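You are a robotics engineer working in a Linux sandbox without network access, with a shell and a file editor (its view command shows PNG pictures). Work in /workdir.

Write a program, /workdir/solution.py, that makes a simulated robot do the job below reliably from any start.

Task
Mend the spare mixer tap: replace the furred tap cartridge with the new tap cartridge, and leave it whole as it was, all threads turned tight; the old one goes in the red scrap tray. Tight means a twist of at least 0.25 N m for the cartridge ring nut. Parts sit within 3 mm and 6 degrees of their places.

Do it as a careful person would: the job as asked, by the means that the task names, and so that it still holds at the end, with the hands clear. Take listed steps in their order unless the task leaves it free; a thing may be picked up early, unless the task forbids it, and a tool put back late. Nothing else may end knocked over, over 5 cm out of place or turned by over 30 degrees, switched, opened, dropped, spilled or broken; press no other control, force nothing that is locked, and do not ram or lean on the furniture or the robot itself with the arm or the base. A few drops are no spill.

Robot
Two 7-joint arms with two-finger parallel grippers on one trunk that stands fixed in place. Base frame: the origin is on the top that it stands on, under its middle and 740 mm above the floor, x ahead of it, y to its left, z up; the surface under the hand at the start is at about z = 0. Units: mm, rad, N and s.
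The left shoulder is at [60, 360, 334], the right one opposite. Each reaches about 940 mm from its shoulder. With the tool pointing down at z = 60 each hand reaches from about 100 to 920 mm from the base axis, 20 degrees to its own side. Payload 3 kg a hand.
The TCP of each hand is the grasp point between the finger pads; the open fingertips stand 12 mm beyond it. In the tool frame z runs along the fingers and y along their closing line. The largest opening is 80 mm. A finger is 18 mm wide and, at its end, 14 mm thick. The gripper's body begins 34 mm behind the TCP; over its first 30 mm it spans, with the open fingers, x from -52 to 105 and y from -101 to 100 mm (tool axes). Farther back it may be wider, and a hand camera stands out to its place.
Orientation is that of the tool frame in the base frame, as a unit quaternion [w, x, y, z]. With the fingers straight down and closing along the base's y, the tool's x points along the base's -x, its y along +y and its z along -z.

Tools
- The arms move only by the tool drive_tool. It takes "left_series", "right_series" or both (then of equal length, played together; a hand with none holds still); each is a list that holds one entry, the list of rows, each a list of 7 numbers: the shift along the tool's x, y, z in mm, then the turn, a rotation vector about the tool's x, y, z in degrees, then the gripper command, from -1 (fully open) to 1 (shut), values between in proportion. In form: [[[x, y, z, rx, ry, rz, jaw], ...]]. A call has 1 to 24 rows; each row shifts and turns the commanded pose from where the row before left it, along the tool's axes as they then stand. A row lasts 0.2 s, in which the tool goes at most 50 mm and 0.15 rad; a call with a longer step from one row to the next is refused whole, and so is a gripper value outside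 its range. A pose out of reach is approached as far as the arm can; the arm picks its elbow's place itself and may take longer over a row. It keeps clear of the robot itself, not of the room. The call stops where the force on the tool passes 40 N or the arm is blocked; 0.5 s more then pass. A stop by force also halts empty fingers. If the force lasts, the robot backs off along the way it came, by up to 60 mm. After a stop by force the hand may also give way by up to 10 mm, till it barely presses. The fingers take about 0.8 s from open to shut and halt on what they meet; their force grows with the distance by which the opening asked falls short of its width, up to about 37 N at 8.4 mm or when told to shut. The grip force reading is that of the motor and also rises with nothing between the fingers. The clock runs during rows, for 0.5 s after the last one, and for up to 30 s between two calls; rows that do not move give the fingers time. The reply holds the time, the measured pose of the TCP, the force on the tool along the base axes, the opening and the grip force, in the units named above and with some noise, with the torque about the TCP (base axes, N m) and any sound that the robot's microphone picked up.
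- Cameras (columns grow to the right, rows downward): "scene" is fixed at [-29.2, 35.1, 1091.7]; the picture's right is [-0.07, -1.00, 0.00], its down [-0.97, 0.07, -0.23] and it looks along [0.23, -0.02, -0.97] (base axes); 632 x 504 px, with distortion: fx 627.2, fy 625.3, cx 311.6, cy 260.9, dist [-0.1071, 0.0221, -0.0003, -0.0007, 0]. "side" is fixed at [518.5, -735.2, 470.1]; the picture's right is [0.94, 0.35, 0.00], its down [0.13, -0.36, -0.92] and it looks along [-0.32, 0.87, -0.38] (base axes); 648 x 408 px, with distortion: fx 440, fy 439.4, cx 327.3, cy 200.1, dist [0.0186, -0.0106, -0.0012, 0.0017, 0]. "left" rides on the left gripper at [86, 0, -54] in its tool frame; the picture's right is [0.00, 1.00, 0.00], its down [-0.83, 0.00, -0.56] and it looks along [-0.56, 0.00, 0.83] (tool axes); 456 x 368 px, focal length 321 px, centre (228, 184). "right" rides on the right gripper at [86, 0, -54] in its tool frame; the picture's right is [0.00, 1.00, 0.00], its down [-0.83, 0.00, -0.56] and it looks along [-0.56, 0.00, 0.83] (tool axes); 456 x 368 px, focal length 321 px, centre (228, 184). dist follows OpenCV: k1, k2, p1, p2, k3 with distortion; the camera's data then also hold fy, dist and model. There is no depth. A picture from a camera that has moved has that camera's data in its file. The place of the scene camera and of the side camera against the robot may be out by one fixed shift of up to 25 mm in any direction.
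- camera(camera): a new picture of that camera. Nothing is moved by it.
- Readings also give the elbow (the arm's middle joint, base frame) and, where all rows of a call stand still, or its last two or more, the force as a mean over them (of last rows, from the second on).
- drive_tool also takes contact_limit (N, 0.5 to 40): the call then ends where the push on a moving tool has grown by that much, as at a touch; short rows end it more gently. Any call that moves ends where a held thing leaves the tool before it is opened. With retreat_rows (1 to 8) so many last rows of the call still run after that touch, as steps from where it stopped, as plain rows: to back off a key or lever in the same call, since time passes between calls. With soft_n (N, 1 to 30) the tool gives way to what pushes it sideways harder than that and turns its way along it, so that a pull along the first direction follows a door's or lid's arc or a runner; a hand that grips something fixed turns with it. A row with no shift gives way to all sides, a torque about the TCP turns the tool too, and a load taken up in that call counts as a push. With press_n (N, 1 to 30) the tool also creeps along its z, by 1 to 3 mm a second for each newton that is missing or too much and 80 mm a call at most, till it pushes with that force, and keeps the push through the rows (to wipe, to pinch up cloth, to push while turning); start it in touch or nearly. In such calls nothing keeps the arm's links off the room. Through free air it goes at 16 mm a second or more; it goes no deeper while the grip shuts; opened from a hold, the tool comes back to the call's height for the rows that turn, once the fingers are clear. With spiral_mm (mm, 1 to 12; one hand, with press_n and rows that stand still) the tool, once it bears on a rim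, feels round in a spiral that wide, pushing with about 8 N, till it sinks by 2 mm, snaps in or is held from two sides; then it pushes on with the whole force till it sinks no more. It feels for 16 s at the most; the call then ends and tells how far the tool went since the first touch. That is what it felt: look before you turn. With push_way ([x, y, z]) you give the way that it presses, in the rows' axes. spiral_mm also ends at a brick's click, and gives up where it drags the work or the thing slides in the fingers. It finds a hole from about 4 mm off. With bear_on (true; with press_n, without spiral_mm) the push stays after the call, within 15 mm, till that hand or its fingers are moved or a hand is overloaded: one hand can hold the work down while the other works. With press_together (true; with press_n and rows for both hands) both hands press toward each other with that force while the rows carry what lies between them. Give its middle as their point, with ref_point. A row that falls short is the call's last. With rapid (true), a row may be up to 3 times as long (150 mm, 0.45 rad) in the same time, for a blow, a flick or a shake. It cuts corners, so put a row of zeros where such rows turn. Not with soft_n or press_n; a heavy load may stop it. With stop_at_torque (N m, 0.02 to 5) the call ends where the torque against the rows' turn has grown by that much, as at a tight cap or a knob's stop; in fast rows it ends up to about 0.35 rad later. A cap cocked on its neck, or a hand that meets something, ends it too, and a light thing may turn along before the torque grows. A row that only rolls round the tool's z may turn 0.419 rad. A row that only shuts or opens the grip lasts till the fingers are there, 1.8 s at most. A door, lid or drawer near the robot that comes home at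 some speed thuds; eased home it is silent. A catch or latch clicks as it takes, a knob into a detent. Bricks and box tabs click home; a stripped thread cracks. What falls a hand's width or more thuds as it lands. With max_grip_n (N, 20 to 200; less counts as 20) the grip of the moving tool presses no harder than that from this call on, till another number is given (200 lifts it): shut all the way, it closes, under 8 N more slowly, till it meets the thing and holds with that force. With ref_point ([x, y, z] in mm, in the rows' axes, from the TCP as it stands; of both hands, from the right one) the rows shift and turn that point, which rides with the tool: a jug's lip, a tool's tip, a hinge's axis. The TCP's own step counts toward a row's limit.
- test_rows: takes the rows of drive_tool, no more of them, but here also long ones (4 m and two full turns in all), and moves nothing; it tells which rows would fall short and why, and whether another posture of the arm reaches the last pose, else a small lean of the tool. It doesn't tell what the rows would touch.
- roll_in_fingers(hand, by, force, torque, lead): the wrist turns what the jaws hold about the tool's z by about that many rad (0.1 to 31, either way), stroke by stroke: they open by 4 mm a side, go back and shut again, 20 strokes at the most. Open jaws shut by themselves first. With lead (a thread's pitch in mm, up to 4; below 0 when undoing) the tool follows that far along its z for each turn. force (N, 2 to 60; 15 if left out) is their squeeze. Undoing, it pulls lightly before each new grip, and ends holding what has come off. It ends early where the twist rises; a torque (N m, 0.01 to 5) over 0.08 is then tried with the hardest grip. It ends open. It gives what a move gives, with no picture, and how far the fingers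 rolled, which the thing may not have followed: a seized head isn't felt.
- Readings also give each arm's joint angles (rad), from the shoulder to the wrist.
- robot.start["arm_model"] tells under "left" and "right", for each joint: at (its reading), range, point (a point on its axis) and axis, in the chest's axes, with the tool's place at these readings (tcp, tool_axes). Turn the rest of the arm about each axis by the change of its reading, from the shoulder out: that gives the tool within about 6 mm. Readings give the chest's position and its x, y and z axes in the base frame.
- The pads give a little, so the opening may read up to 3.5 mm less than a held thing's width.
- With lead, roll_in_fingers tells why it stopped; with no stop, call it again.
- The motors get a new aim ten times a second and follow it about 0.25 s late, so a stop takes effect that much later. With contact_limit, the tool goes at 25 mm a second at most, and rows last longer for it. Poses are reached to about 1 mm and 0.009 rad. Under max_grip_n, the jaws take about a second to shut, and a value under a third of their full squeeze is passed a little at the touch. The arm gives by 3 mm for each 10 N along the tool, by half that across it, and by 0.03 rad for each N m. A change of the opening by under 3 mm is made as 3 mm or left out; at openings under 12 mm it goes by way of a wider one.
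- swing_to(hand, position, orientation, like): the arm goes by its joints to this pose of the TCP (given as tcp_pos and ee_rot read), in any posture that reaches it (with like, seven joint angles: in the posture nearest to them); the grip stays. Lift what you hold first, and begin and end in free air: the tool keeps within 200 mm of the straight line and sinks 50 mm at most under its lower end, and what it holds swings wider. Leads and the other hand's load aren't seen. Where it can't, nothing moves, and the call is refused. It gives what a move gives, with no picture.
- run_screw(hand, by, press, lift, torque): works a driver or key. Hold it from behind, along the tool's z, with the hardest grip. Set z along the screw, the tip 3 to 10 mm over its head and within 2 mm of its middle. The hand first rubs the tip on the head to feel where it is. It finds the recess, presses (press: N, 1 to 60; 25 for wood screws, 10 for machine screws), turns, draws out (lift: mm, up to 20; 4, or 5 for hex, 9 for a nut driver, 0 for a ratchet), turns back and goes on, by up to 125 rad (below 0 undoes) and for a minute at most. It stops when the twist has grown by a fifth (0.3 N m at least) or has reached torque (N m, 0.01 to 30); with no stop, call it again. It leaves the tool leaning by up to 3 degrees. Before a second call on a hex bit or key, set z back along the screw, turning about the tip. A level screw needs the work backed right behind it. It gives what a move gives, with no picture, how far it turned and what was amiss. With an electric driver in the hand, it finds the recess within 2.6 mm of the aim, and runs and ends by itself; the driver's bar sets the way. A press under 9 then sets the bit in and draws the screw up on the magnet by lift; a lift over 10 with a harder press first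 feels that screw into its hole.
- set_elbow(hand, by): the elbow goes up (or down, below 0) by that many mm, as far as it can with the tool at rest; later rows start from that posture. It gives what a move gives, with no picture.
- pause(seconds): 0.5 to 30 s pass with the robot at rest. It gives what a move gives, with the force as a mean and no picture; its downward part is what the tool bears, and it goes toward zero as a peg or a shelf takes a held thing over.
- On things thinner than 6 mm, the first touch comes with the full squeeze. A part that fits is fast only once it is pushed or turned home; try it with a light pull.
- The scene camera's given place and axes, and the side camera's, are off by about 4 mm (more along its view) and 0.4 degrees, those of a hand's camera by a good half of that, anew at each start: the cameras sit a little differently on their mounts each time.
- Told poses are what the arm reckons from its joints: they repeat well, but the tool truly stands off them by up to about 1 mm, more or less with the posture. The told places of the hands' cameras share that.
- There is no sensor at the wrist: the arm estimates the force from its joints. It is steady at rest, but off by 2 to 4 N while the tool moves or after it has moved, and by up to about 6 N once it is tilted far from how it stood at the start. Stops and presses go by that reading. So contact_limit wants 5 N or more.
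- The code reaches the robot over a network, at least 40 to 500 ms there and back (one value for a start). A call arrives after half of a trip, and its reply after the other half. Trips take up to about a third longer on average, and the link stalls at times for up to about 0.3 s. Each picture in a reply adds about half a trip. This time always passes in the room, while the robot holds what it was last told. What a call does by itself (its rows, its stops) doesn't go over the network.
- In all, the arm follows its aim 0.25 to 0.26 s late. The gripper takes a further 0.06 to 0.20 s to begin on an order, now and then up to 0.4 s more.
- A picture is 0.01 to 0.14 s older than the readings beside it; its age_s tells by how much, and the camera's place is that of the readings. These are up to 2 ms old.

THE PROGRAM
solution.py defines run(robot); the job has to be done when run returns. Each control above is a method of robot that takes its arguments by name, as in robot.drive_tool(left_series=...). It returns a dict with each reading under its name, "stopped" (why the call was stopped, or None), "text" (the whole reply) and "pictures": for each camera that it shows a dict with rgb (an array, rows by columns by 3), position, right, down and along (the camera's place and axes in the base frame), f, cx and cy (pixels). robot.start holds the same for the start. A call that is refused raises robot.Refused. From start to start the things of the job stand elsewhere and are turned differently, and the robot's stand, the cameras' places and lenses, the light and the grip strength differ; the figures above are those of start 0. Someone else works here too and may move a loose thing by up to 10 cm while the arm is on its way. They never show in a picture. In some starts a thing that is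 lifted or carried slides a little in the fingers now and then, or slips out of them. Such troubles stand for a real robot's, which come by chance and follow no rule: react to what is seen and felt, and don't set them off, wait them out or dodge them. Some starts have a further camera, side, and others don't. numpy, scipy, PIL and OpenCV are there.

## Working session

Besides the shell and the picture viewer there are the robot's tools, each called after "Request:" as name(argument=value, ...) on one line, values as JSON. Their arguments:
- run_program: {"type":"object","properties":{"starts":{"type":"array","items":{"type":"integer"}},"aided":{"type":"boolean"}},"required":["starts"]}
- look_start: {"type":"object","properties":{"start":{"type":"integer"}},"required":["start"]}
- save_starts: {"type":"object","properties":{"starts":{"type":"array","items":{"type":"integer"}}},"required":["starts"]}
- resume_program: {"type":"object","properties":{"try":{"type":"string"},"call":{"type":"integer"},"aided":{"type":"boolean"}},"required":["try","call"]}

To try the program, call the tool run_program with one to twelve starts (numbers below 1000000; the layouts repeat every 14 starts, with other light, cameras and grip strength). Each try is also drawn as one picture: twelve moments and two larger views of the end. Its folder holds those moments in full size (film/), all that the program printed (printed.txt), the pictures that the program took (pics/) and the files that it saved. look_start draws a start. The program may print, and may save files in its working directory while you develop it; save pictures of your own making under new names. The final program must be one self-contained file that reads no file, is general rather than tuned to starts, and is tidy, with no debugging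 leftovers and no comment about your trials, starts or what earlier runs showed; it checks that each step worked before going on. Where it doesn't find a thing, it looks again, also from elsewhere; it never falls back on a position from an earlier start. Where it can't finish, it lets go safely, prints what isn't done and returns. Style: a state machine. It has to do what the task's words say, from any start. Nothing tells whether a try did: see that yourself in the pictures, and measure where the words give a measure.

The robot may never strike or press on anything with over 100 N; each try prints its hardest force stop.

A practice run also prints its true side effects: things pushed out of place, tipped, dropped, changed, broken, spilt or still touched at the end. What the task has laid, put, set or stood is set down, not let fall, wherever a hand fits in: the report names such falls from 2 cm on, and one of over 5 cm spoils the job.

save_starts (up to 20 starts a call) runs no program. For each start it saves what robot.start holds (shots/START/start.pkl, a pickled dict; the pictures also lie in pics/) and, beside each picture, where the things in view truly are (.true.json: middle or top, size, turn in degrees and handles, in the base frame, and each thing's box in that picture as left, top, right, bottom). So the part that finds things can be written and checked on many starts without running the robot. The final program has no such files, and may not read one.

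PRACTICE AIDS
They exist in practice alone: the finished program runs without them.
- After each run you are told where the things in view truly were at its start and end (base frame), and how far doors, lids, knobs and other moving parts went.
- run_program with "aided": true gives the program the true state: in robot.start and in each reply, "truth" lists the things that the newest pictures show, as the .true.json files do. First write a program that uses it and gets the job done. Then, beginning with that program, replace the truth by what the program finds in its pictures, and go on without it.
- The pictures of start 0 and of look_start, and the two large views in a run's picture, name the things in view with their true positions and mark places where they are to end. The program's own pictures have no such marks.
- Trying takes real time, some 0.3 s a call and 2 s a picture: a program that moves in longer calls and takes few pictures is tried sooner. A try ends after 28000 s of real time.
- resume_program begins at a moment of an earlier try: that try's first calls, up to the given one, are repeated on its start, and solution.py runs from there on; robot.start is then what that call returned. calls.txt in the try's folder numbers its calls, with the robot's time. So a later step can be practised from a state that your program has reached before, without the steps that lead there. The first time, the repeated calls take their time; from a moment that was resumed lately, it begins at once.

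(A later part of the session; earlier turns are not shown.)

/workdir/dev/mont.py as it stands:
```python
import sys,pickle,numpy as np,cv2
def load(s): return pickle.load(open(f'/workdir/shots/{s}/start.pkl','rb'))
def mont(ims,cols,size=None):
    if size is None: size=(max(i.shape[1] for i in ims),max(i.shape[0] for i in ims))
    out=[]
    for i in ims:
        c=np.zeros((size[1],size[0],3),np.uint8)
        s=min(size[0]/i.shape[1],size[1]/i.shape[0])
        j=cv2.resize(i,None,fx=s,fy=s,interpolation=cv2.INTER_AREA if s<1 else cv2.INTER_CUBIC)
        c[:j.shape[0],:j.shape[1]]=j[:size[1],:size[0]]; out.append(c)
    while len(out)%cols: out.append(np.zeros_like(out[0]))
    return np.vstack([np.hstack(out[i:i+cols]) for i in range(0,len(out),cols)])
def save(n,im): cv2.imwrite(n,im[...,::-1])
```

View /workdir/dev/m1.png

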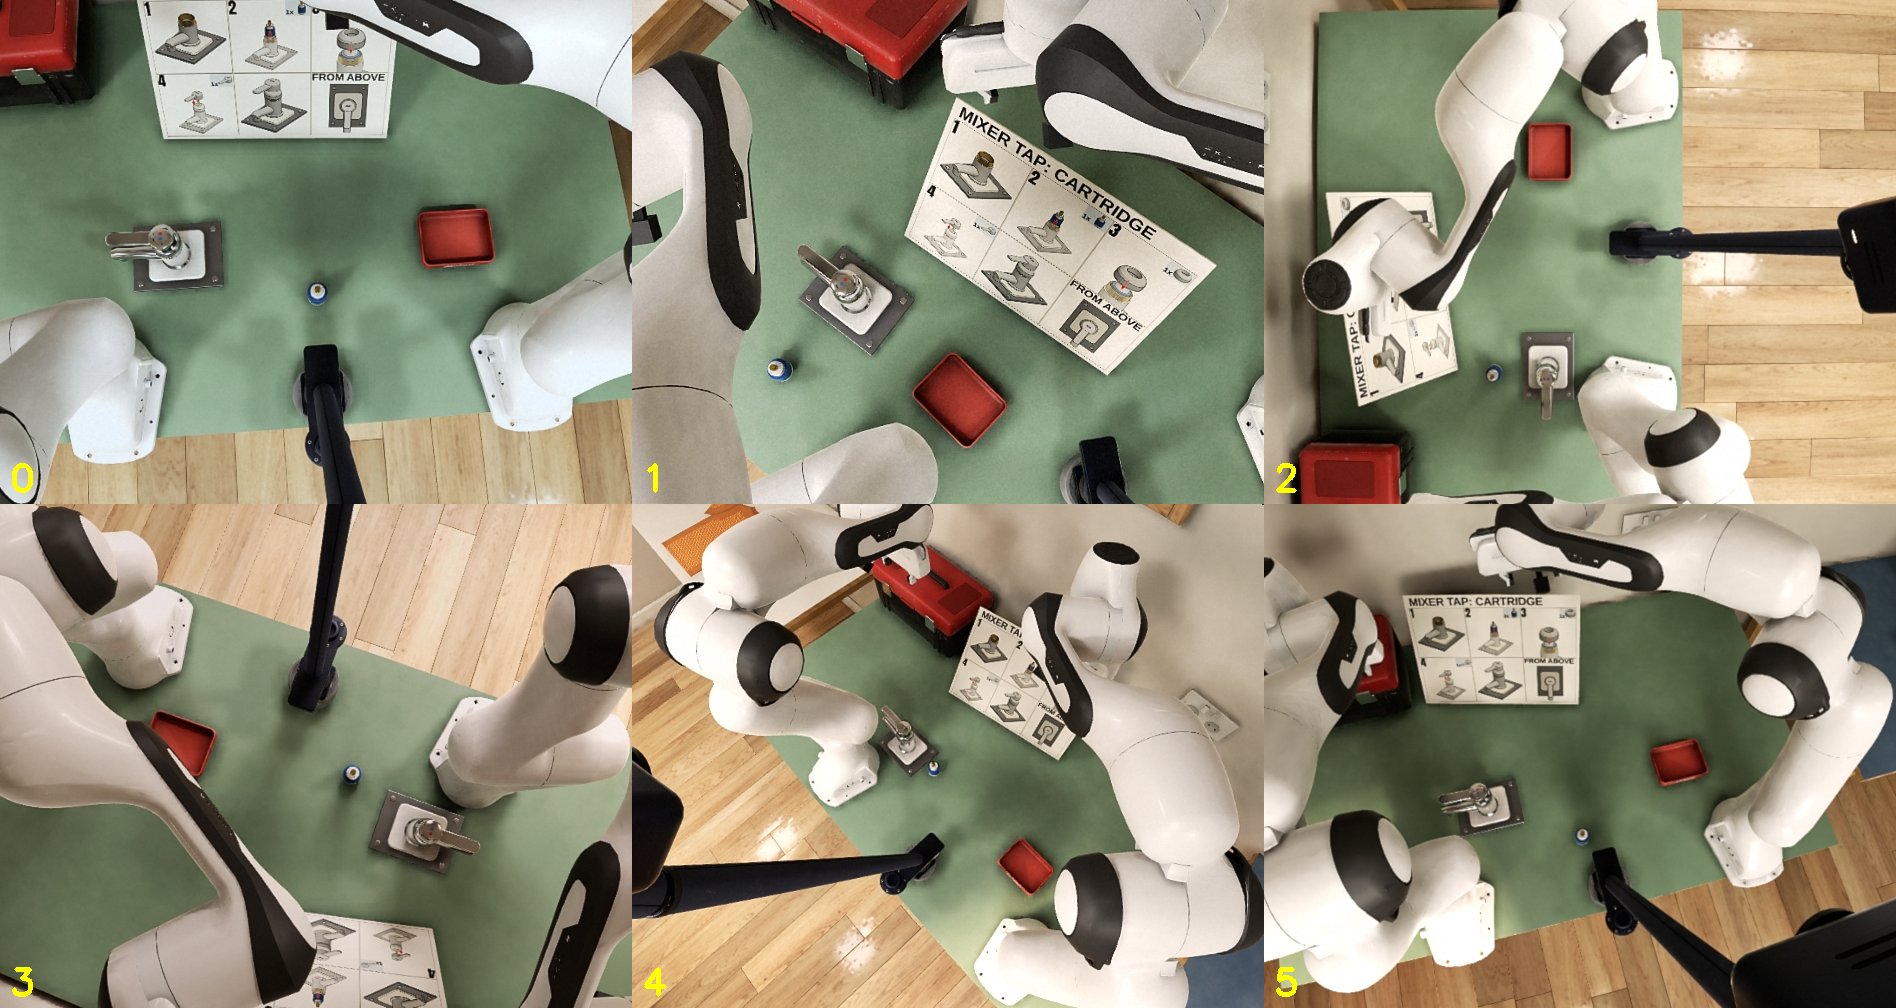

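View /workdir/dev/m2.png

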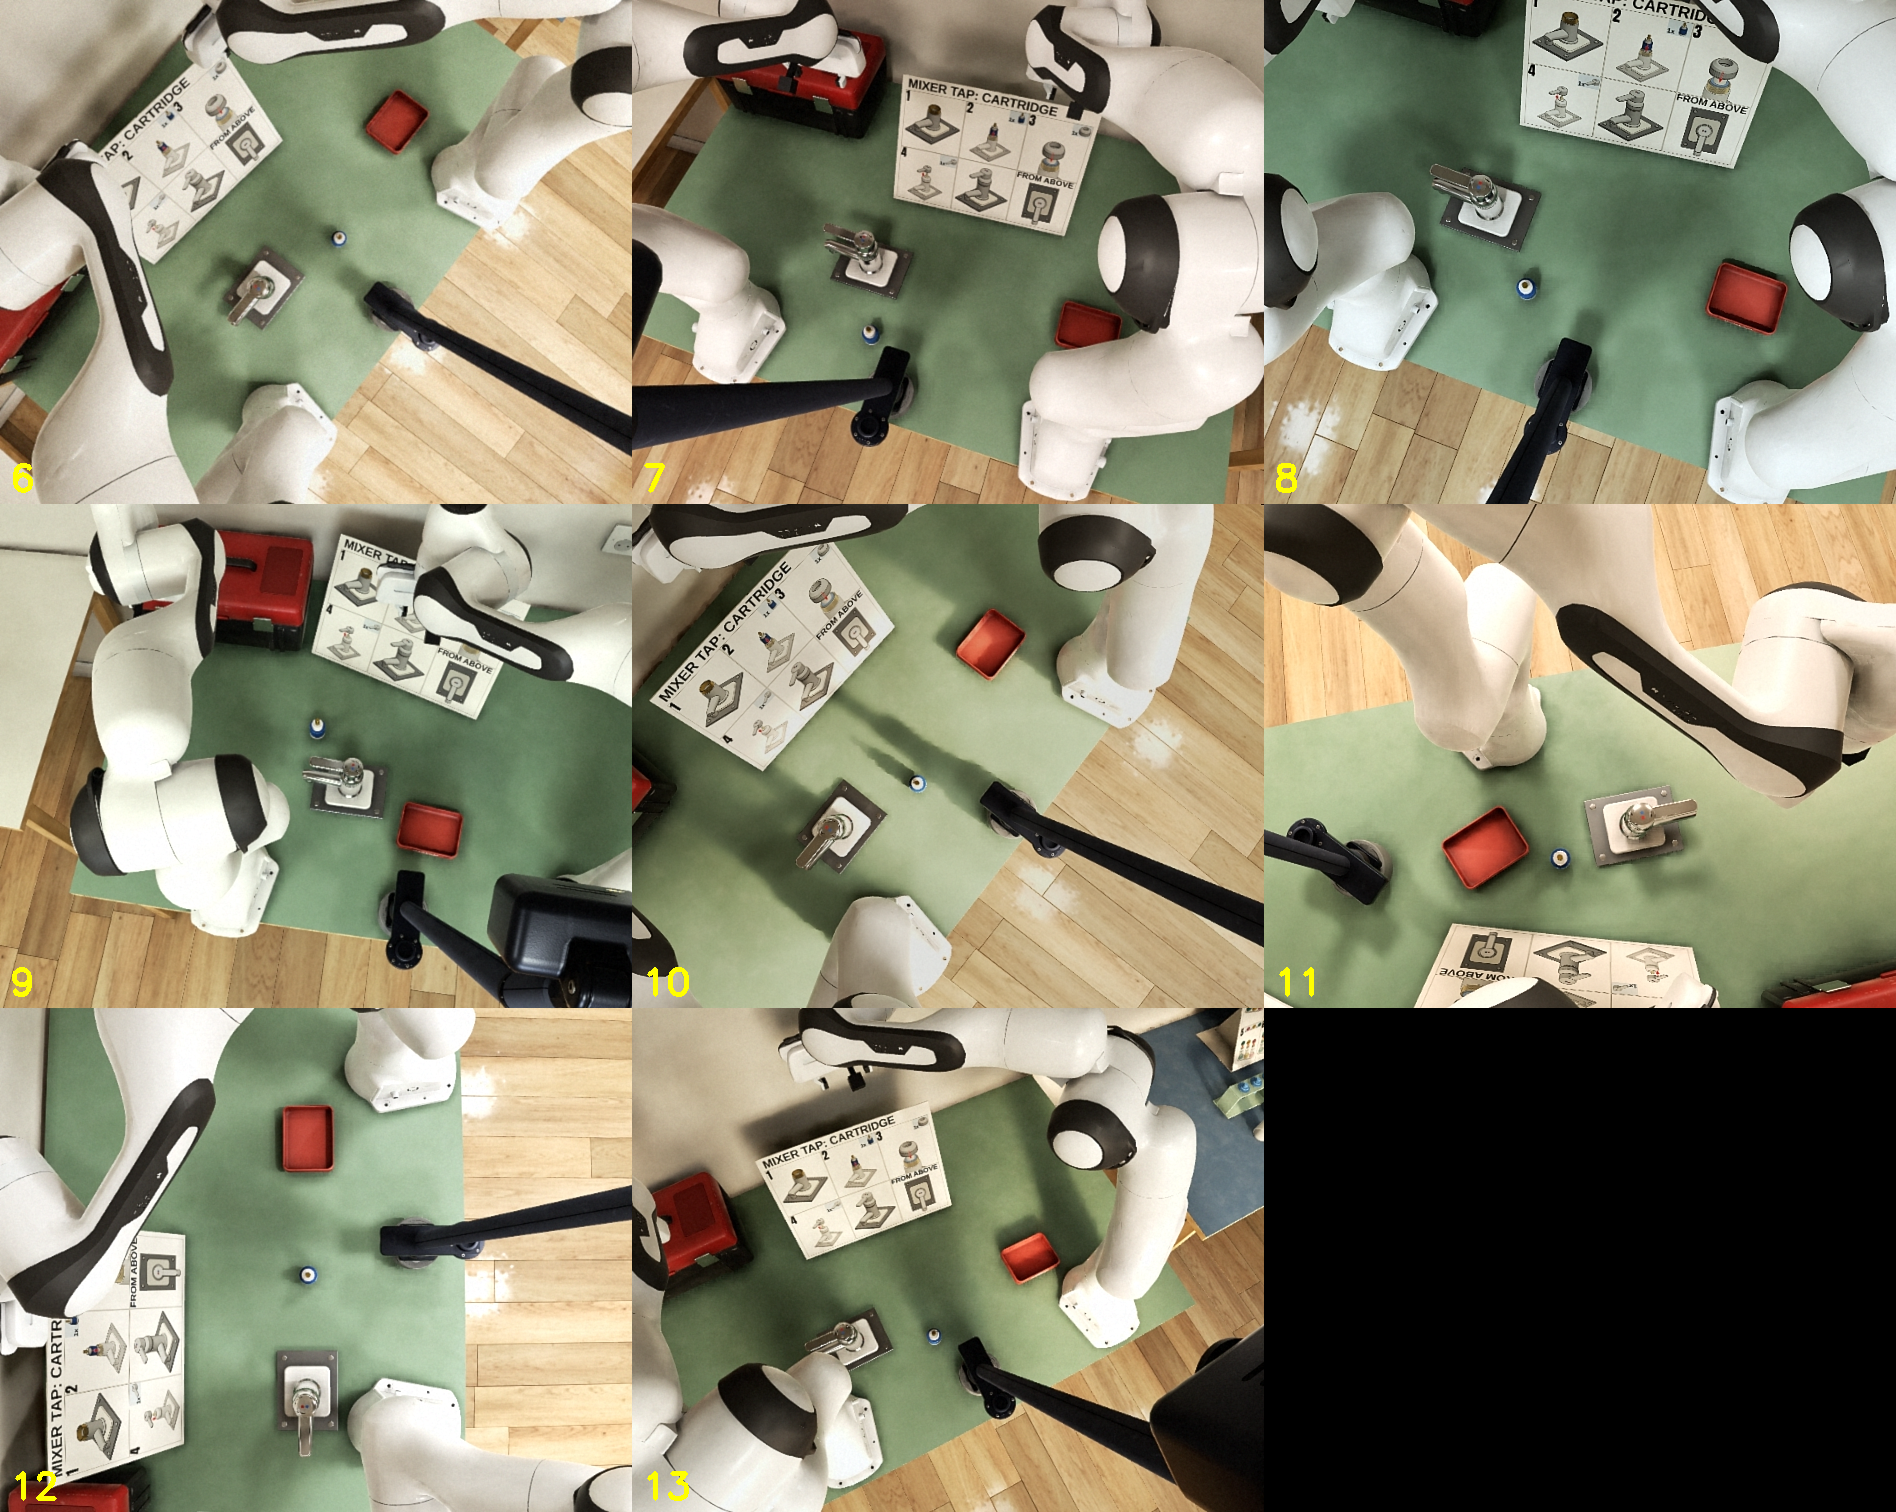

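```bash
cd /workdir; cat > dev/lib0.py <<'E'
import numpy as np, cv2, pickle
from scipy.spatial.transform import Rotation as Rot
def q2R(q): return Rot.from_quat([q[1],q[2],q[3],q[0]]).as_matrix()
def R2q(R):
    x,y,z,w=Rot.from_matrix(R).as_quat(); return [float(w),float(x),float(y),float(z)]
def Rz(d): return Rot.from_euler('z',d,degrees=True).as_matrix()
DOWN=np.diag([-1.,1.,-1.])
def down(yaw,pitch=0):
    # yaw: direction in which the camera looks; pitch>0 lifts the view
    return Rz(yaw)@Rot.from_euler('y',-pitch,degrees=True).as_matrix()@DOWN
class Bot:
    def __init__(s,robot):
        s.r=robot; s.last=robot.start; s.jaw={h:(-1. if robot.start[h+'_opening']>78 else 1.) for h in('left','right')}; s.n=0
    def upd(s,r,show=True):
        s.last=r
        if show: print('  ->',r['stopped'],'|',' ; '.join(l for l in r['text'].split('\n') if not l.startswith(('chest',s.mute))))
        return r
    mute='left'
    def pose(s,h): return np.array(s.last[h+'_tcp_pos'],float),q2R(s.last[h+'_ee_rot'])
    def rows(s,h,p,R,step=45,rstep=0.14):
        p0,R0=s.pose(h); p=np.array(p,float)
        rv=Rot.from_matrix(R0.T@R).as_rotvec()
        n=int(max(1,np.ceil(np.linalg.norm(p-p0)/step),np.ceil(np.linalg.norm(rv)/rstep)))
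        out=[]
        for i in range(n):
            Ri=R0@Rot.from_rotvec(rv*i/n).as_matrix()
            out.append([*map(float,Ri.T@(p-p0)/n),*map(float,np.degrees(rv/n)),s.jaw[h]])
        return out
    def move(s,h,p,R=None,step=45,**kw):
        if R is None: R=s.pose(h)[1]
        rows=s.rows(h,p,R,step)
        print('move',h,np.round(p,1),kw)
        for i in range(0,len(rows),24):
            r=s.upd(s.r.drive_tool(**{h+'_series':[rows[i:i+24]]},**kw))
            if r['stopped']: break
        return r
    def grip(s,h,j,**kw):
        s.jaw[h]=j; print('grip',j,kw)
        return s.upd(s.r.drive_tool(**{h+'_series':[[[0,0,0,0,0,0,j]]*3]},**kw))
    def pic(s,c,name):
        r=s.r.camera(camera=c); p=r['pictures'][c]
        pickle.dump({'pic':p,'truth':r.get('truth'),'rd':{k:v for k,v in s.last.items() if k not in('pictures','truth')}},open(name+'.pkl','wb'))
        cv2.imwrite(name+'.png',p['rgb'][...,::-1]); return r
    def view(s,h,target,dist,yaw,pitch=0):
        R=down(yaw,pitch); al=R@np.array([-.5634,0,.8262])
        p=np.array(target)-dist*al-R@np.array([86,0,-54.])
        return p,R
E
cat dev/lib0.py > solution.py; cat >> solution.py <<'E'
def run(robot):
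    b=Bot(robot); h='right'
    r=b.pic('right','x0'); print(r.keys()); print(r['text'])
    b.move(h,[330,-35,400],down(0))
    b.move(h,*b.view(h,[545,-60,110],230,0,10)); b.pic(h,'leaf1')
    b.move(h,*b.view(h,[555,50,110],230,0,10)); b.pic(h,'leaf2')
    b.move(h,*b.view(h,[560,170,110],230,0,10)); b.pic(h,'leaf3')
    b.move(h,[300,50,300],down(70))
    b.move(h,*b.view(h,[260,240,110],170,70,0)); b.pic(h,'tap1')
    b.move(h,*b.view(h,[260,240,90],200,70,30)); b.pic(h,'tap2')
    b.move(h,[260,100,300],down(70))
    b.move(h,*b.view(h,[171,-5,40],130,70,0)); b.pic(h,'cart1')
    print(robot.test_rows(right_series=[[[0,0,-100,0,0,0,-1],[900,0,0,0,0,0,-1]]]))
E
```

```text
(no output)
```

Request:
run_program(starts=[0], aided=true)

```text
start 0: the program ran to its end; ended at 21 s after 17 calls; force stops 0; side effects: none; picture: runs/002_start0/film.png
truly, at the start (base frame, mm): new tap cartridge middle [171.0, -5.0, 34.0], turned -99.0 degrees; cartridge ring nut middle [260.0, 240.0, 96.0], turned 180.0 degrees; mixer lever middle [260.0, 274.0, 129.0], turned 180.0 degrees; scrap dish top [255.0, -260.0, 4.0], turned -90.0 degrees; leaflet middle [572.0, 45.0, 133.0], turned -94.0 degrees; hobby tool box lid middle [684.0, 590.0, 167.0], turned to -0.0 degrees (shut 0.0, open 105.0)
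truly, at the end (base frame, mm): new tap cartridge middle [171.0, -5.0, 34.0], turned -99.0 degrees; cartridge ring nut middle [260.0, 240.0, 96.0], turned 180.0 degrees; mixer lever middle [260.0, 274.0, 129.0], turned 180.0 degrees; scrap dish top [255.0, -260.0, 4.0], turned -90.0 degrees; red scrap tray middle [255.0, -260.0, 13.0], turned -90.0 degrees; leaflet middle [572.0, 45.0, 133.0], turned -94.0 degrees; hobby tool box lid middle [684.0, 590.0, 167.0], turned to -0.0 degrees (shut 0.0, open 105.0)
truly, parts that move: hobby tool box lid turns from 0 (shut) to 105 (open) degrees: -0 at the start, -0 to -0 on the way, -0 at the end
: 79.9 ; right_gripper_force: 0.1 ; right_joint angles: [1.216, 0.216, -0.101, 2.457, -0.82, -0.091, 0.744] ; right_elbow: [119.1, -223.9, 625.1] ; right joints allow a turn about the tool's z of: [2.967, -4.712]
move right [260 100 300] {}
  -> None | t: 17.9 ; right_tcp_pos: [260.5, 99.4, 299.9] ; right_ee_rot: [-0.003, -0.574, 0.819, 0.002] ; right_wrist_force: [0.6, 0.9, 1.2] ; right_ft_torque: [-0.03, 0.02, -0.1] ; right_opening: 79.9 ; right_gripper_force: 0.1 ; right_joint angles: [0.543, -0.12, 0.602, 2.271, 0.089, 0.976, -0.131] ; right_elbow: [61.1, -305.0, 656.1] ; right joints allow a turn about the tool's z of: [2.793, -3.491]
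move right [175.4   7.   93.4] {}
  -> None | t: 19.9 ; right_tcp_pos: [174.7, 7.7, 92.6] ; right_ee_rot: [0.003, -0.574, 0.819, 0.0] ; right_wrist_force: [1.4, 0.0, 0.7] ; right_ft_torque: [0.12, 0.09, -0.03] ; right_opening: 79.9 ; right_gripper_force: 0.0 ; right_joint angles: [0.593, 0.096, 0.628, 2.77, -0.208, 0.297, 0.197] ; right_elbow: [113.0, -266.1, 642.0] ; right joints allow a turn about the tool's z of: [1.92, -4.538]
{'stopped': None, 'text': 'right hand would fall short: row 2 (row 2: joint 2, 4 at its end (1 is at the shoulder); short by 761.0 mm and 0.0 rad; another posture of the arm reaches the last pose)', 'right hand would fall short': 'row 2 (row 2: joint 2, 4 at its end (1 is at the shoulder); short by 761.0 mm and 0.0 rad; another posture of the arm reaches the last pose)', 'truth': [{'name': 'new tap cartridge', 'centre': [171.0, -5.0, 34.0], 'size': [35.0, 35.0, 68.0], 'yaw': -99.0, 'tilt': 0, 'foot_top_z': [0.0, 68.0]}, {'name': 'cartridge ring nut', 'centre': [260.0, 240.0, 96.0], 'size': [50.0, 50.0, 25.0], 'yaw': 180.0, 'tilt': 0, 'foot_top_z': [84.0, 109.0]}, {'name': 'mixer lever', 'centre': [260.0, 274.0, 129.0], 'size': [42.0, 110.0, 32.0], 'yaw': 180.0, 'tilt': 0, 'foot_top_z': [114.0, 145.0]}, {'name': 'scrap dish', 'top': [255.0, -260.0, 4.0], 'size': [124.0, 94.0], 'yaw': -90.0}, {'name': 'red scrap tray', 'centre': [255.0, -260.0, 13.0], 'size': [130.0, 100.0, 25.0], 'yaw': -90.0, 'tilt': 0, 'foot_top_z': [0.0, 25.0]}, {'name': 'leaflet', 'centre': [572.0, 45.0, 133.0], 'size': [420.0, 193.0, 265.0], 'yaw': -94.0, 'tilt': 0, 'foot_top_z': [0.0, 265.0]}, {'name': 'hobby tool box lid', 'centre': [684.0, 590.0, 167.0], 'handles': [[578.0, 590.0, 131.0]], 'moves': 'turns', 'axis': [0.0, 1.0, 0.0], 'pivot': [791.0, 590.0, 125.0], 'now':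 -0.0, 'shut_open': [0.0, 105.0]}], 'pictures': {}}
```

```bash
cd /workdir; ls runs/002_start0 runs/002_start0/pics; head -c 3500 runs/002_start0/printed.txt; cat runs/002_start0/calls.txt; cd dev; python3 -c "
from mont import *
ims=[cv2.imread(f'../runs/002_start0/{n}.png')[...,::-1] for n in ['leaf1','leaf2','leaf3','tap1','tap2','cart1']]
save('m1.png',mont([cv2.rotate(np.ascontiguousarray(i),cv2.ROTATE_180) for i in ims],3,(684,552)))"
```

```text
runs/002_start0:
calls.txt
cart1.pkl
cart1.png
film
film.png
leaf1.pkl
leaf1.png
leaf2.pkl
leaf2.png
leaf3.pkl
leaf3.png
pics
printed.txt
solution.py
tap1.pkl
tap1.png
tap2.pkl
tap2.png
x0.pkl
x0.png

runs/002_start0/pics:
000_left.json
000_left.png
000_right.json
000_right.png
000_scene.json
000_scene.png
000_side.json
000_side.png
001_right.json
001_right.png
005_right.json
005_right.png
007_right.json
007_right.png
009_right.json
009_right.png
013_right.json
013_right.png
015_right.json
015_right.png
019_right.json
019_right.png
dict_keys(['stopped', 'text', 'taken', 'truth', 'pictures'])
taken
move right [330 -35 400] {}
  -> None | t: 2.6 ; right_tcp_pos: [329.8, -33.9, 399.9] ; right_ee_rot: [0.0, 0.0, 1.0, 0.0] ; right_wrist_force: [1.0, 0.1, 0.3] ; right_ft_torque: [0.11, 0.03, 0.01] ; right_opening: 79.9 ; right_gripper_force: 0.0 ; right_joint angles: [0.644, -0.433, 0.206, 2.33, 0.089, 1.237, 0.801] ; right_elbow: [3.0, -382.0, 655.0] ; right joints allow a turn about the tool's z of: [1.92, -5.411]
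move right [478.5 -60.  236.4] {}
  -> None | t: 5.1 ; right_tcp_pos: [479.3, -61.3, 236.7] ; right_ee_rot: [0.087, -0.002, 0.996, -0.002] ; right_wrist_force: [0.5, 1.2, 2.2] ; right_ft_torque: [-0.25, 0.23, -0.06] ; right_opening: 79.9 ; right_gripper_force: 0.1 ; right_joint angles: [0.483, -0.021, 0.152, 2.405, -0.175, 0.627, 0.768] ; right_elbow: [120.1, -314.0, 652.1] ; right joints allow a turn about the tool's z of: [1.222, -4.363]
move right [488.5  50.  236.4] {}
  -> None | t: 7.0 ; right_tcp_pos: [487.9, 50.9, 236.7] ; right_ee_rot: [0.085, 0.0, 0.996, 0.001] ; right_wrist_force: [0.2, 1.0, -0.4] ; right_ft_torque: [-0.05, -0.04, -0.16] ; right_opening: 79.9 ; right_gripper_force: 0.2 ; right_joint angles: [0.572, 0.197, 0.22, 2.114, -0.246, 0.726, 0.96] ; right_elbow: [168.9, -268.9, 628.1] ; right joints allow a turn about the tool's z of: [1.047, -4.712]
move right [493.5 170.  236.4] {}
  -> None | t: 8.7 ; right_tcp_pos: [494.4, 169.3, 236.6] ; right_ee_rot: [0.089, 0.002, 0.996, 0.0] ; right_wrist_force: [0.3, 0.1, 0.8] ; right_ft_torque: [0.06, -0.05, -0.13] ; right_opening: 79.9 ; right_gripper_force: 0.3 ; right_joint angles: [0.705, 0.464, 0.236, 1.716, -0.319, 0.887, 1.107] ; right_elbow: [209.8, -206.7, 580.9] ; right joints allow a turn about the tool's z of: [1.047, -5.061]
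move right [300  50 300] {}
  -> None | t: 11.7 ; right_tcp_pos: [299.8, 49.8, 299.9] ; right_ee_rot: [0.001, -0.576, 0.818, 0.0] ; right_wrist_force: [1.1, 0.9, 1.9] ; right_ft_torque: [-0.07, 0.23, 0.0] ; right_opening: 79.9 ; right_gripper_force: 0.1 ; right_joint angles: [0.611, -0.197, 0.419, 2.361, 0.096, 0.96, -0.258] ; right_elbow: [50.8, -326.2, 659.0] ; right joints allow a turn about the tool's z of: [2.967, -3.491]
move right [256.7 230.8 196.5] {}
  -> None | t: 13.4 ; right_tcp_pos: [257.3, 231.0, 196.0] ; right_ee_rot: [-0.002, -0.574, 0.819, -0.002] ; right_wrist_force: [0.6, -0.4, 0.9] ; right_ft_torque: [0.05, 0.08, 0.0] ; right_opening: 79.9 ; right_gripper_force: 0.1 ; right_joint angles: [0.834, 0.419, 0.447, 1.911, -0.234, 0.867, 0.18] ; right_elbow: [166.0, -190.2, 591.9] ; right joints allow a turn about the tool's z of: [2.094, -4.189]
move right [233.1 166.  173. ] {}
  -> None | t: 15.5 ; right_tcp_pos: [232.8, 166.6, 173.9] ; right_ee_rot: [0.217, -0.552, 0.791, 0.149] ; right_wrist_force: [1.3, 1.2, 1.8] ; right_ft_torque: [-0.17, 0.09, 0.13] ; right_opening: 79.9 ; right_gripper_force: 0.1 ; right_joint angles: [1.216, 0.216, -0.101, 2.457, -0.82, -0.091, 0.744] ; right_elbow: [119.1, -223.9, 625.1] ; right joints allow a turn about the tool's z of: [2.967, -4.712]
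move right [260 100 300] {}
  -> None | t: 17.9 ; right_tcp_pos: [260.5, 99.4, 299.9] ; right_ee_rot: [-0.003, -0.574, 0.819, 0.002] ; right_wrist_force: [0.6, 0.9, 1.2] ; right_ft_torque: [-0.03, 0.02, -0.1] ; right_opening: 79.9 ; right_gripper_force: 0.1 ; right_joint angles: [0.543, -0.12, 0.602, 2.271, 0.089, 0.976, -0.131] ; right_elbow: [61.1, -305.0, 656.1] ; right1 0.2 s camera
2 2.6 s drive_tool
3 5.1 s drive_tool
4 5.3 s camera
5 7.0 s drive_tool
6 7.2 s camera
7 8.7 s drive_tool
8 9.0 s camera
9 11.7 s drive_tool
10 13.4 s drive_tool
11 13.7 s camera
12 15.5 s drive_tool
13 15.8 s camera
14 17.9 s drive_tool
15 19.9 s drive_tool
16 20.1 s camera
17 20.6 s test_rows
```

View /workdir/dev/m1.png

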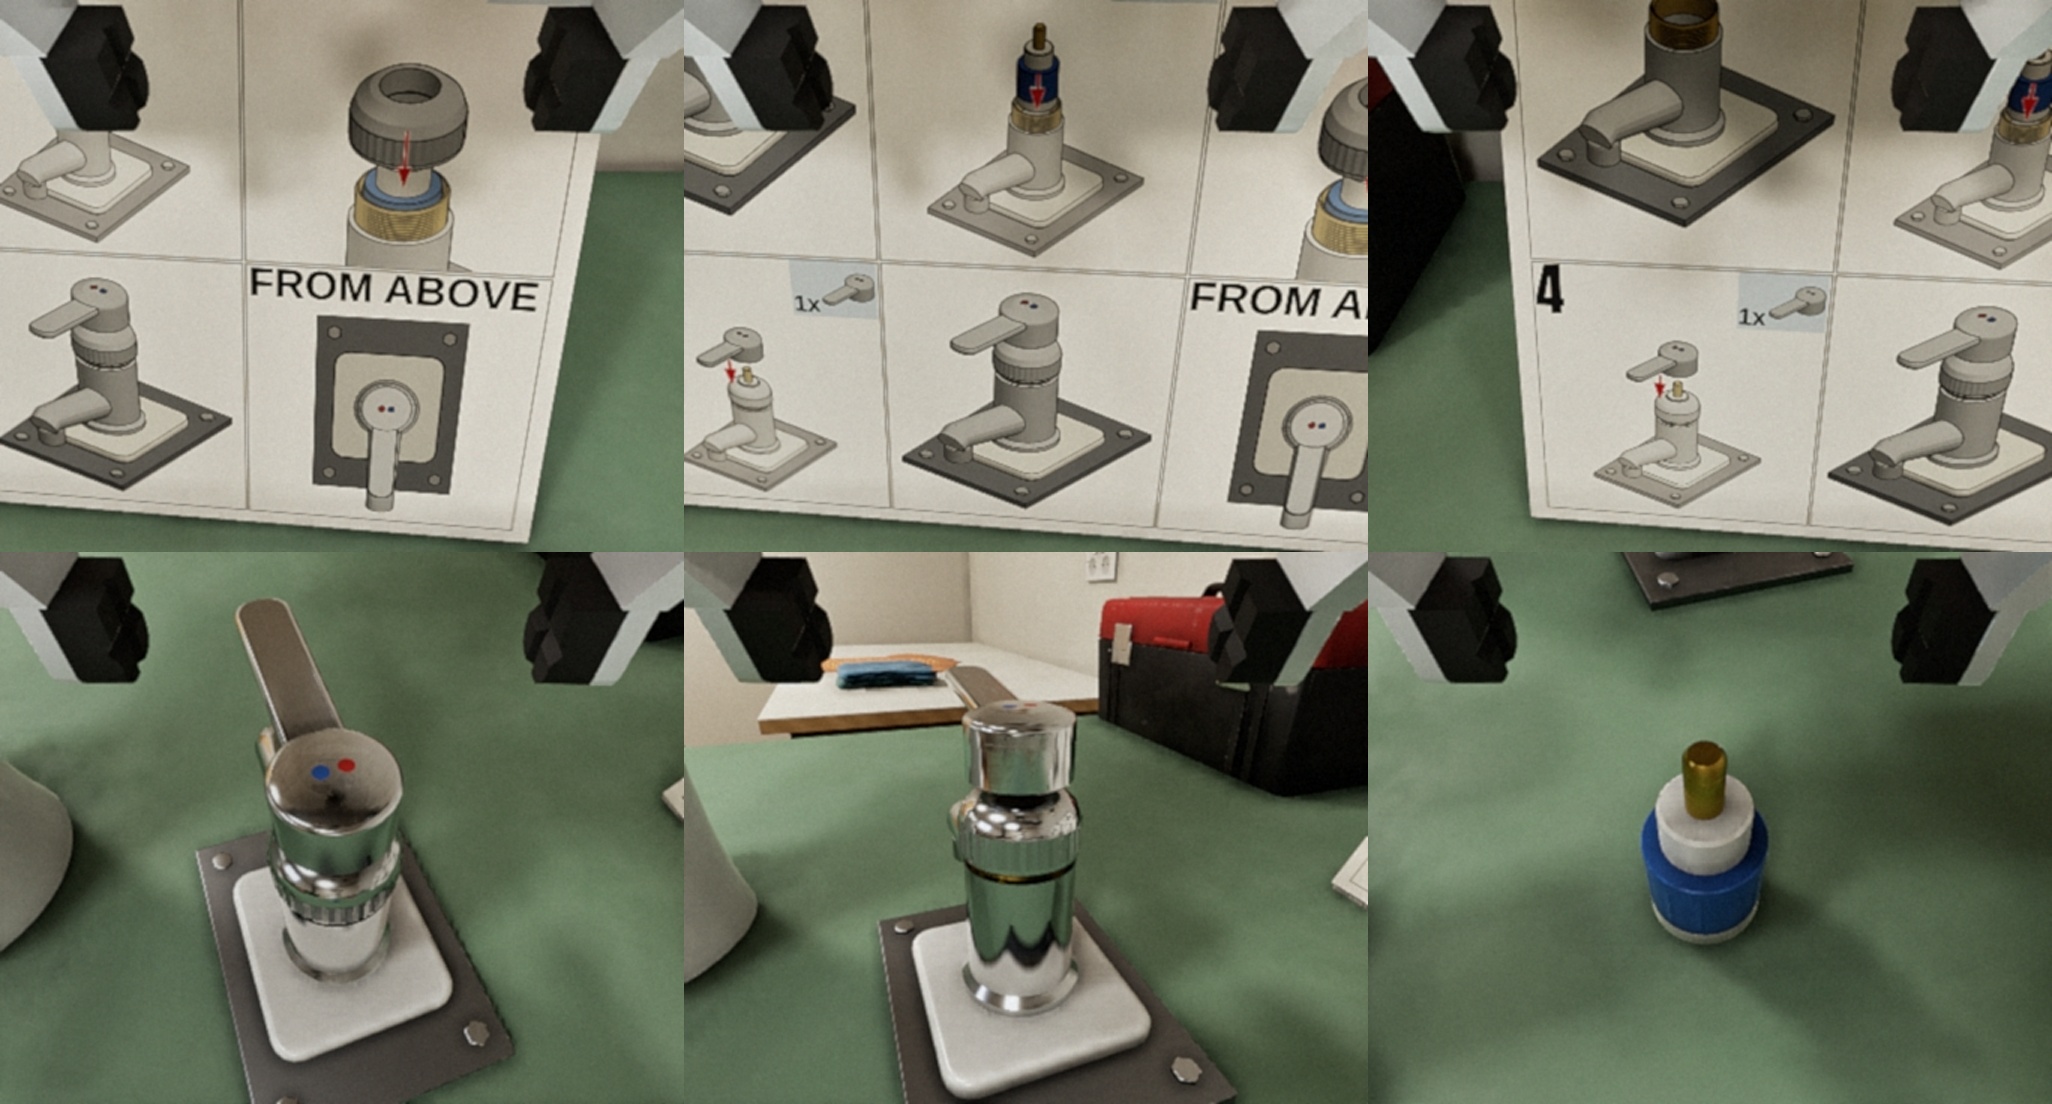

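```bash
cd /workdir; cat dev/lib0.py > solution.py; cat >> solution.py <<'E'
def tr(r):
    for t in r.get('truth',[]):
        if any(k in t['name'] for k in('cartridge','lever','nut')): print('     T',t)
def run(robot):
    b=Bot(robot); h='right'
    b.move(h,[260,100,300],down(90))
    b.move(h,[260,240,190],down(90)); b.pic(h,'a1')
    b.move(h,[260,240,128],down(90),step=15); b.move(h,[260,240,128],down(90)); b.pic(h,'a2')
    b.grip(h,1.); b.pic(h,'a3')
    for i in range(6):
        p,R=b.pose(h)
        b.upd(robot.drive_tool(right_series=[[[0,0,-2,0,0,0,1]]*2+[[0,0,0,0,0,0,1]]*2]))
    b.move(h,[260,240,200],down(90),step=15); tr(b.pic(h,'a4'))
    b.move(h,[360,60,200],down(90))
    b.move(h,[360,60,30],down(90)); 
    b.move(h,[360,60,5],down(90),step=3,contact_limit=6); tr(b.pic(h,'a5'))
    b.grip(h,-1.); 
    b.move(h,[360,60,100],down(90)); tr(b.pic(h,'a6'))
    b.move(h,[360,60,200],down(90));
    b.move(h,[260,240,170],down(90)); tr(b.pic(h,'a7'))
    b.move(h,*b.view(h,[260,240,100],160,90,30)); b.pic(h,'a8')
    b.move(h,[260,240,170],down(90))
    b.move(h,[260,240,96],down(90),step=15); b.move(h,[260,240,96],down(90)); b.pic(h,'a9')
    r=robot.roll_in_fingers(hand=h,by=-20,force=30,lead=-1.5); b.upd(r); tr(b.pic(h,'a10'))
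E
```

```text
(no output)
```

Request:
run_program(starts=[0], aided=true)

```text
start 0: the program ran to its end; ended at 120 s after 34 calls; force stops 0; side effects: none; picture: runs/003_start0/film.png
truly, at the start (base frame, mm): new tap cartridge middle [171.0, -5.0, 34.0], turned -99.0 degrees; cartridge ring nut middle [260.0, 240.0, 96.0], turned 180.0 degrees; mixer lever middle [260.0, 274.0, 129.0], turned 180.0 degrees; scrap dish top [255.0, -260.0, 4.0], turned -90.0 degrees; leaflet middle [572.0, 45.0, 133.0], turned -94.0 degrees; hobby tool box lid middle [684.0, 590.0, 167.0], turned to -0.0 degrees (shut 0.0, open 105.0)
truly, at the end (base frame, mm): new tap cartridge middle [171.0, -5.0, 34.0], turned -99.0 degrees; cartridge ring nut middle [260.0, 240.0, 100.0], turned 20.0 degrees; mixer lever middle [361.0, 94.0, 16.0], turned 180.0 degrees; furred tap cartridge middle [260.0, 240.0, 95.0], turned 180.0 degrees; scrap dish top [255.0, -260.0, 4.0], turned -90.0 degrees; leaflet middle [572.0, 45.0, 133.0], turned -94.0 degrees; hobby tool box lid middle [684.0, 590.0, 167.0], turned to -0.0 degrees (shut 0.0, open 105.0)
truly, parts that move: hobby tool box lid turns from 0 (shut) to 105 (open) degrees: -0 at the start, -0 to -0 on the way, -0 at the end
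er_force: 0.0 ; right_joint angles: [0.548, 0.368, 0.66, 2.381, 0.082, -0.019, -0.536] ; right_elbow: [183.1, -226.1, 605.1] ; right joints allow a turn about the tool's z of: [3.491, -4.189]
move right [260 240 170] {}
  -> None | t: 40.2 ; right_tcp_pos: [259.8, 239.7, 170.1] ; right_ee_rot: [0.0, 0.708, -0.707, -0.002] ; right_wrist_force: [0.6, -0.1, 0.8] ; right_ft_torque: [-0.08, 0.04, -0.02] ; right_opening: 79.9 ; right_gripper_force: 0.0 ; right_joint angles: [1.014, 0.457, 0.253, 1.892, -0.147, 0.81, -0.23] ; right_elbow: [153.8, -170.1, 581.9] ; right joints allow a turn about the tool's z of: [2.443, -3.84]
move right [260 240  96] {}
  -> None | t: 41.9 ; right_tcp_pos: [260.5, 240.2, 95.3] ; right_ee_rot: [0.0, -0.707, 0.707, 0.0] ; right_wrist_force: [1.1, 0.3, 1.5] ; right_ft_torque: [-0.19, 0.16, 0.06] ; right_opening: 79.9 ; right_gripper_force: 0.0 ; right_joint angles: [1.033, 0.595, 0.223, 1.89, -0.201, 0.677, -0.194] ; right_elbow: [169.0, -140.9, 550.9] ; right joints allow a turn about the tool's z of: [2.443, -3.84]
move right [260 240  96] {}
  -> None | t: 42.9 ; right_tcp_pos: [259.6, 239.9, 97.1] ; right_ee_rot: [0.001, -0.707, 0.707, 0.0] ; right_wrist_force: [0.1, 0.1, 0.7] ; right_ft_torque: [0.0, 0.01, 0.03] ; right_opening: 79.9 ; right_gripper_force: 0.1 ; right_joint angles: [1.035, 0.59, 0.225, 1.894, -0.201, 0.679, -0.192] ; right_elbow: [168.0, -142.0, 552.1] ; right joints allow a turn about the tool's z of: [2.443, -3.84]
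  -> None | t: 119.5 ; right_tcp_pos: [259.7, 240.0, 101.5] ; right_ee_rot: [0.002, 0.574, 0.819, 0.001] ; right_wrist_force: [0.5, 0.7, 1.2] ; right_mean force: [0.5, 0.63, 1.16] ; right_ft_torque: [0.06, 0.04, -0.04] ; right_opening: 74.3 ; right_gripper_force: 0.0 ; right_joint angles: [0.426, 0.86, 0.923, 1.84, -0.876, 0.911, -3.29] ; right_elbow: [280.2, -187.8, 501.9] ; fingers rolled: -16.074 ; strokes: 7
     T {'name': 'new tap cartridge', 'centre': [171.0, -5.0, 34.0], 'size': [35.0, 35.0, 68.0], 'yaw': -99.0, 'tilt': 0, 'foot_top_z': [0.0, 68.0]}
     T {'name': 'cartridge ring nut', 'centre': [260.0, 240.0, 100.0], 'size': [50.0, 50.0, 25.0], 'yaw': 20.0, 'tilt': 0, 'foot_top_z': [88.0, 113.0]}
     T {'name': 'mixer lever', 'centre': [361.0, 94.0, 16.0], 'size': [42.0, 110.0, 32.0], 'yaw': 180.0, 'tilt': 0, 'foot_top_z': [0.0, 32.0]}
     T {'name': 'furred tap cartridge', 'centre': [260.0, 240.0, 95.0], 'size': [35.0, 35.0, 68.0], 'yaw': 180.0, 'tilt': 0, 'foot_top_z': [61.0, 129.0]}
```

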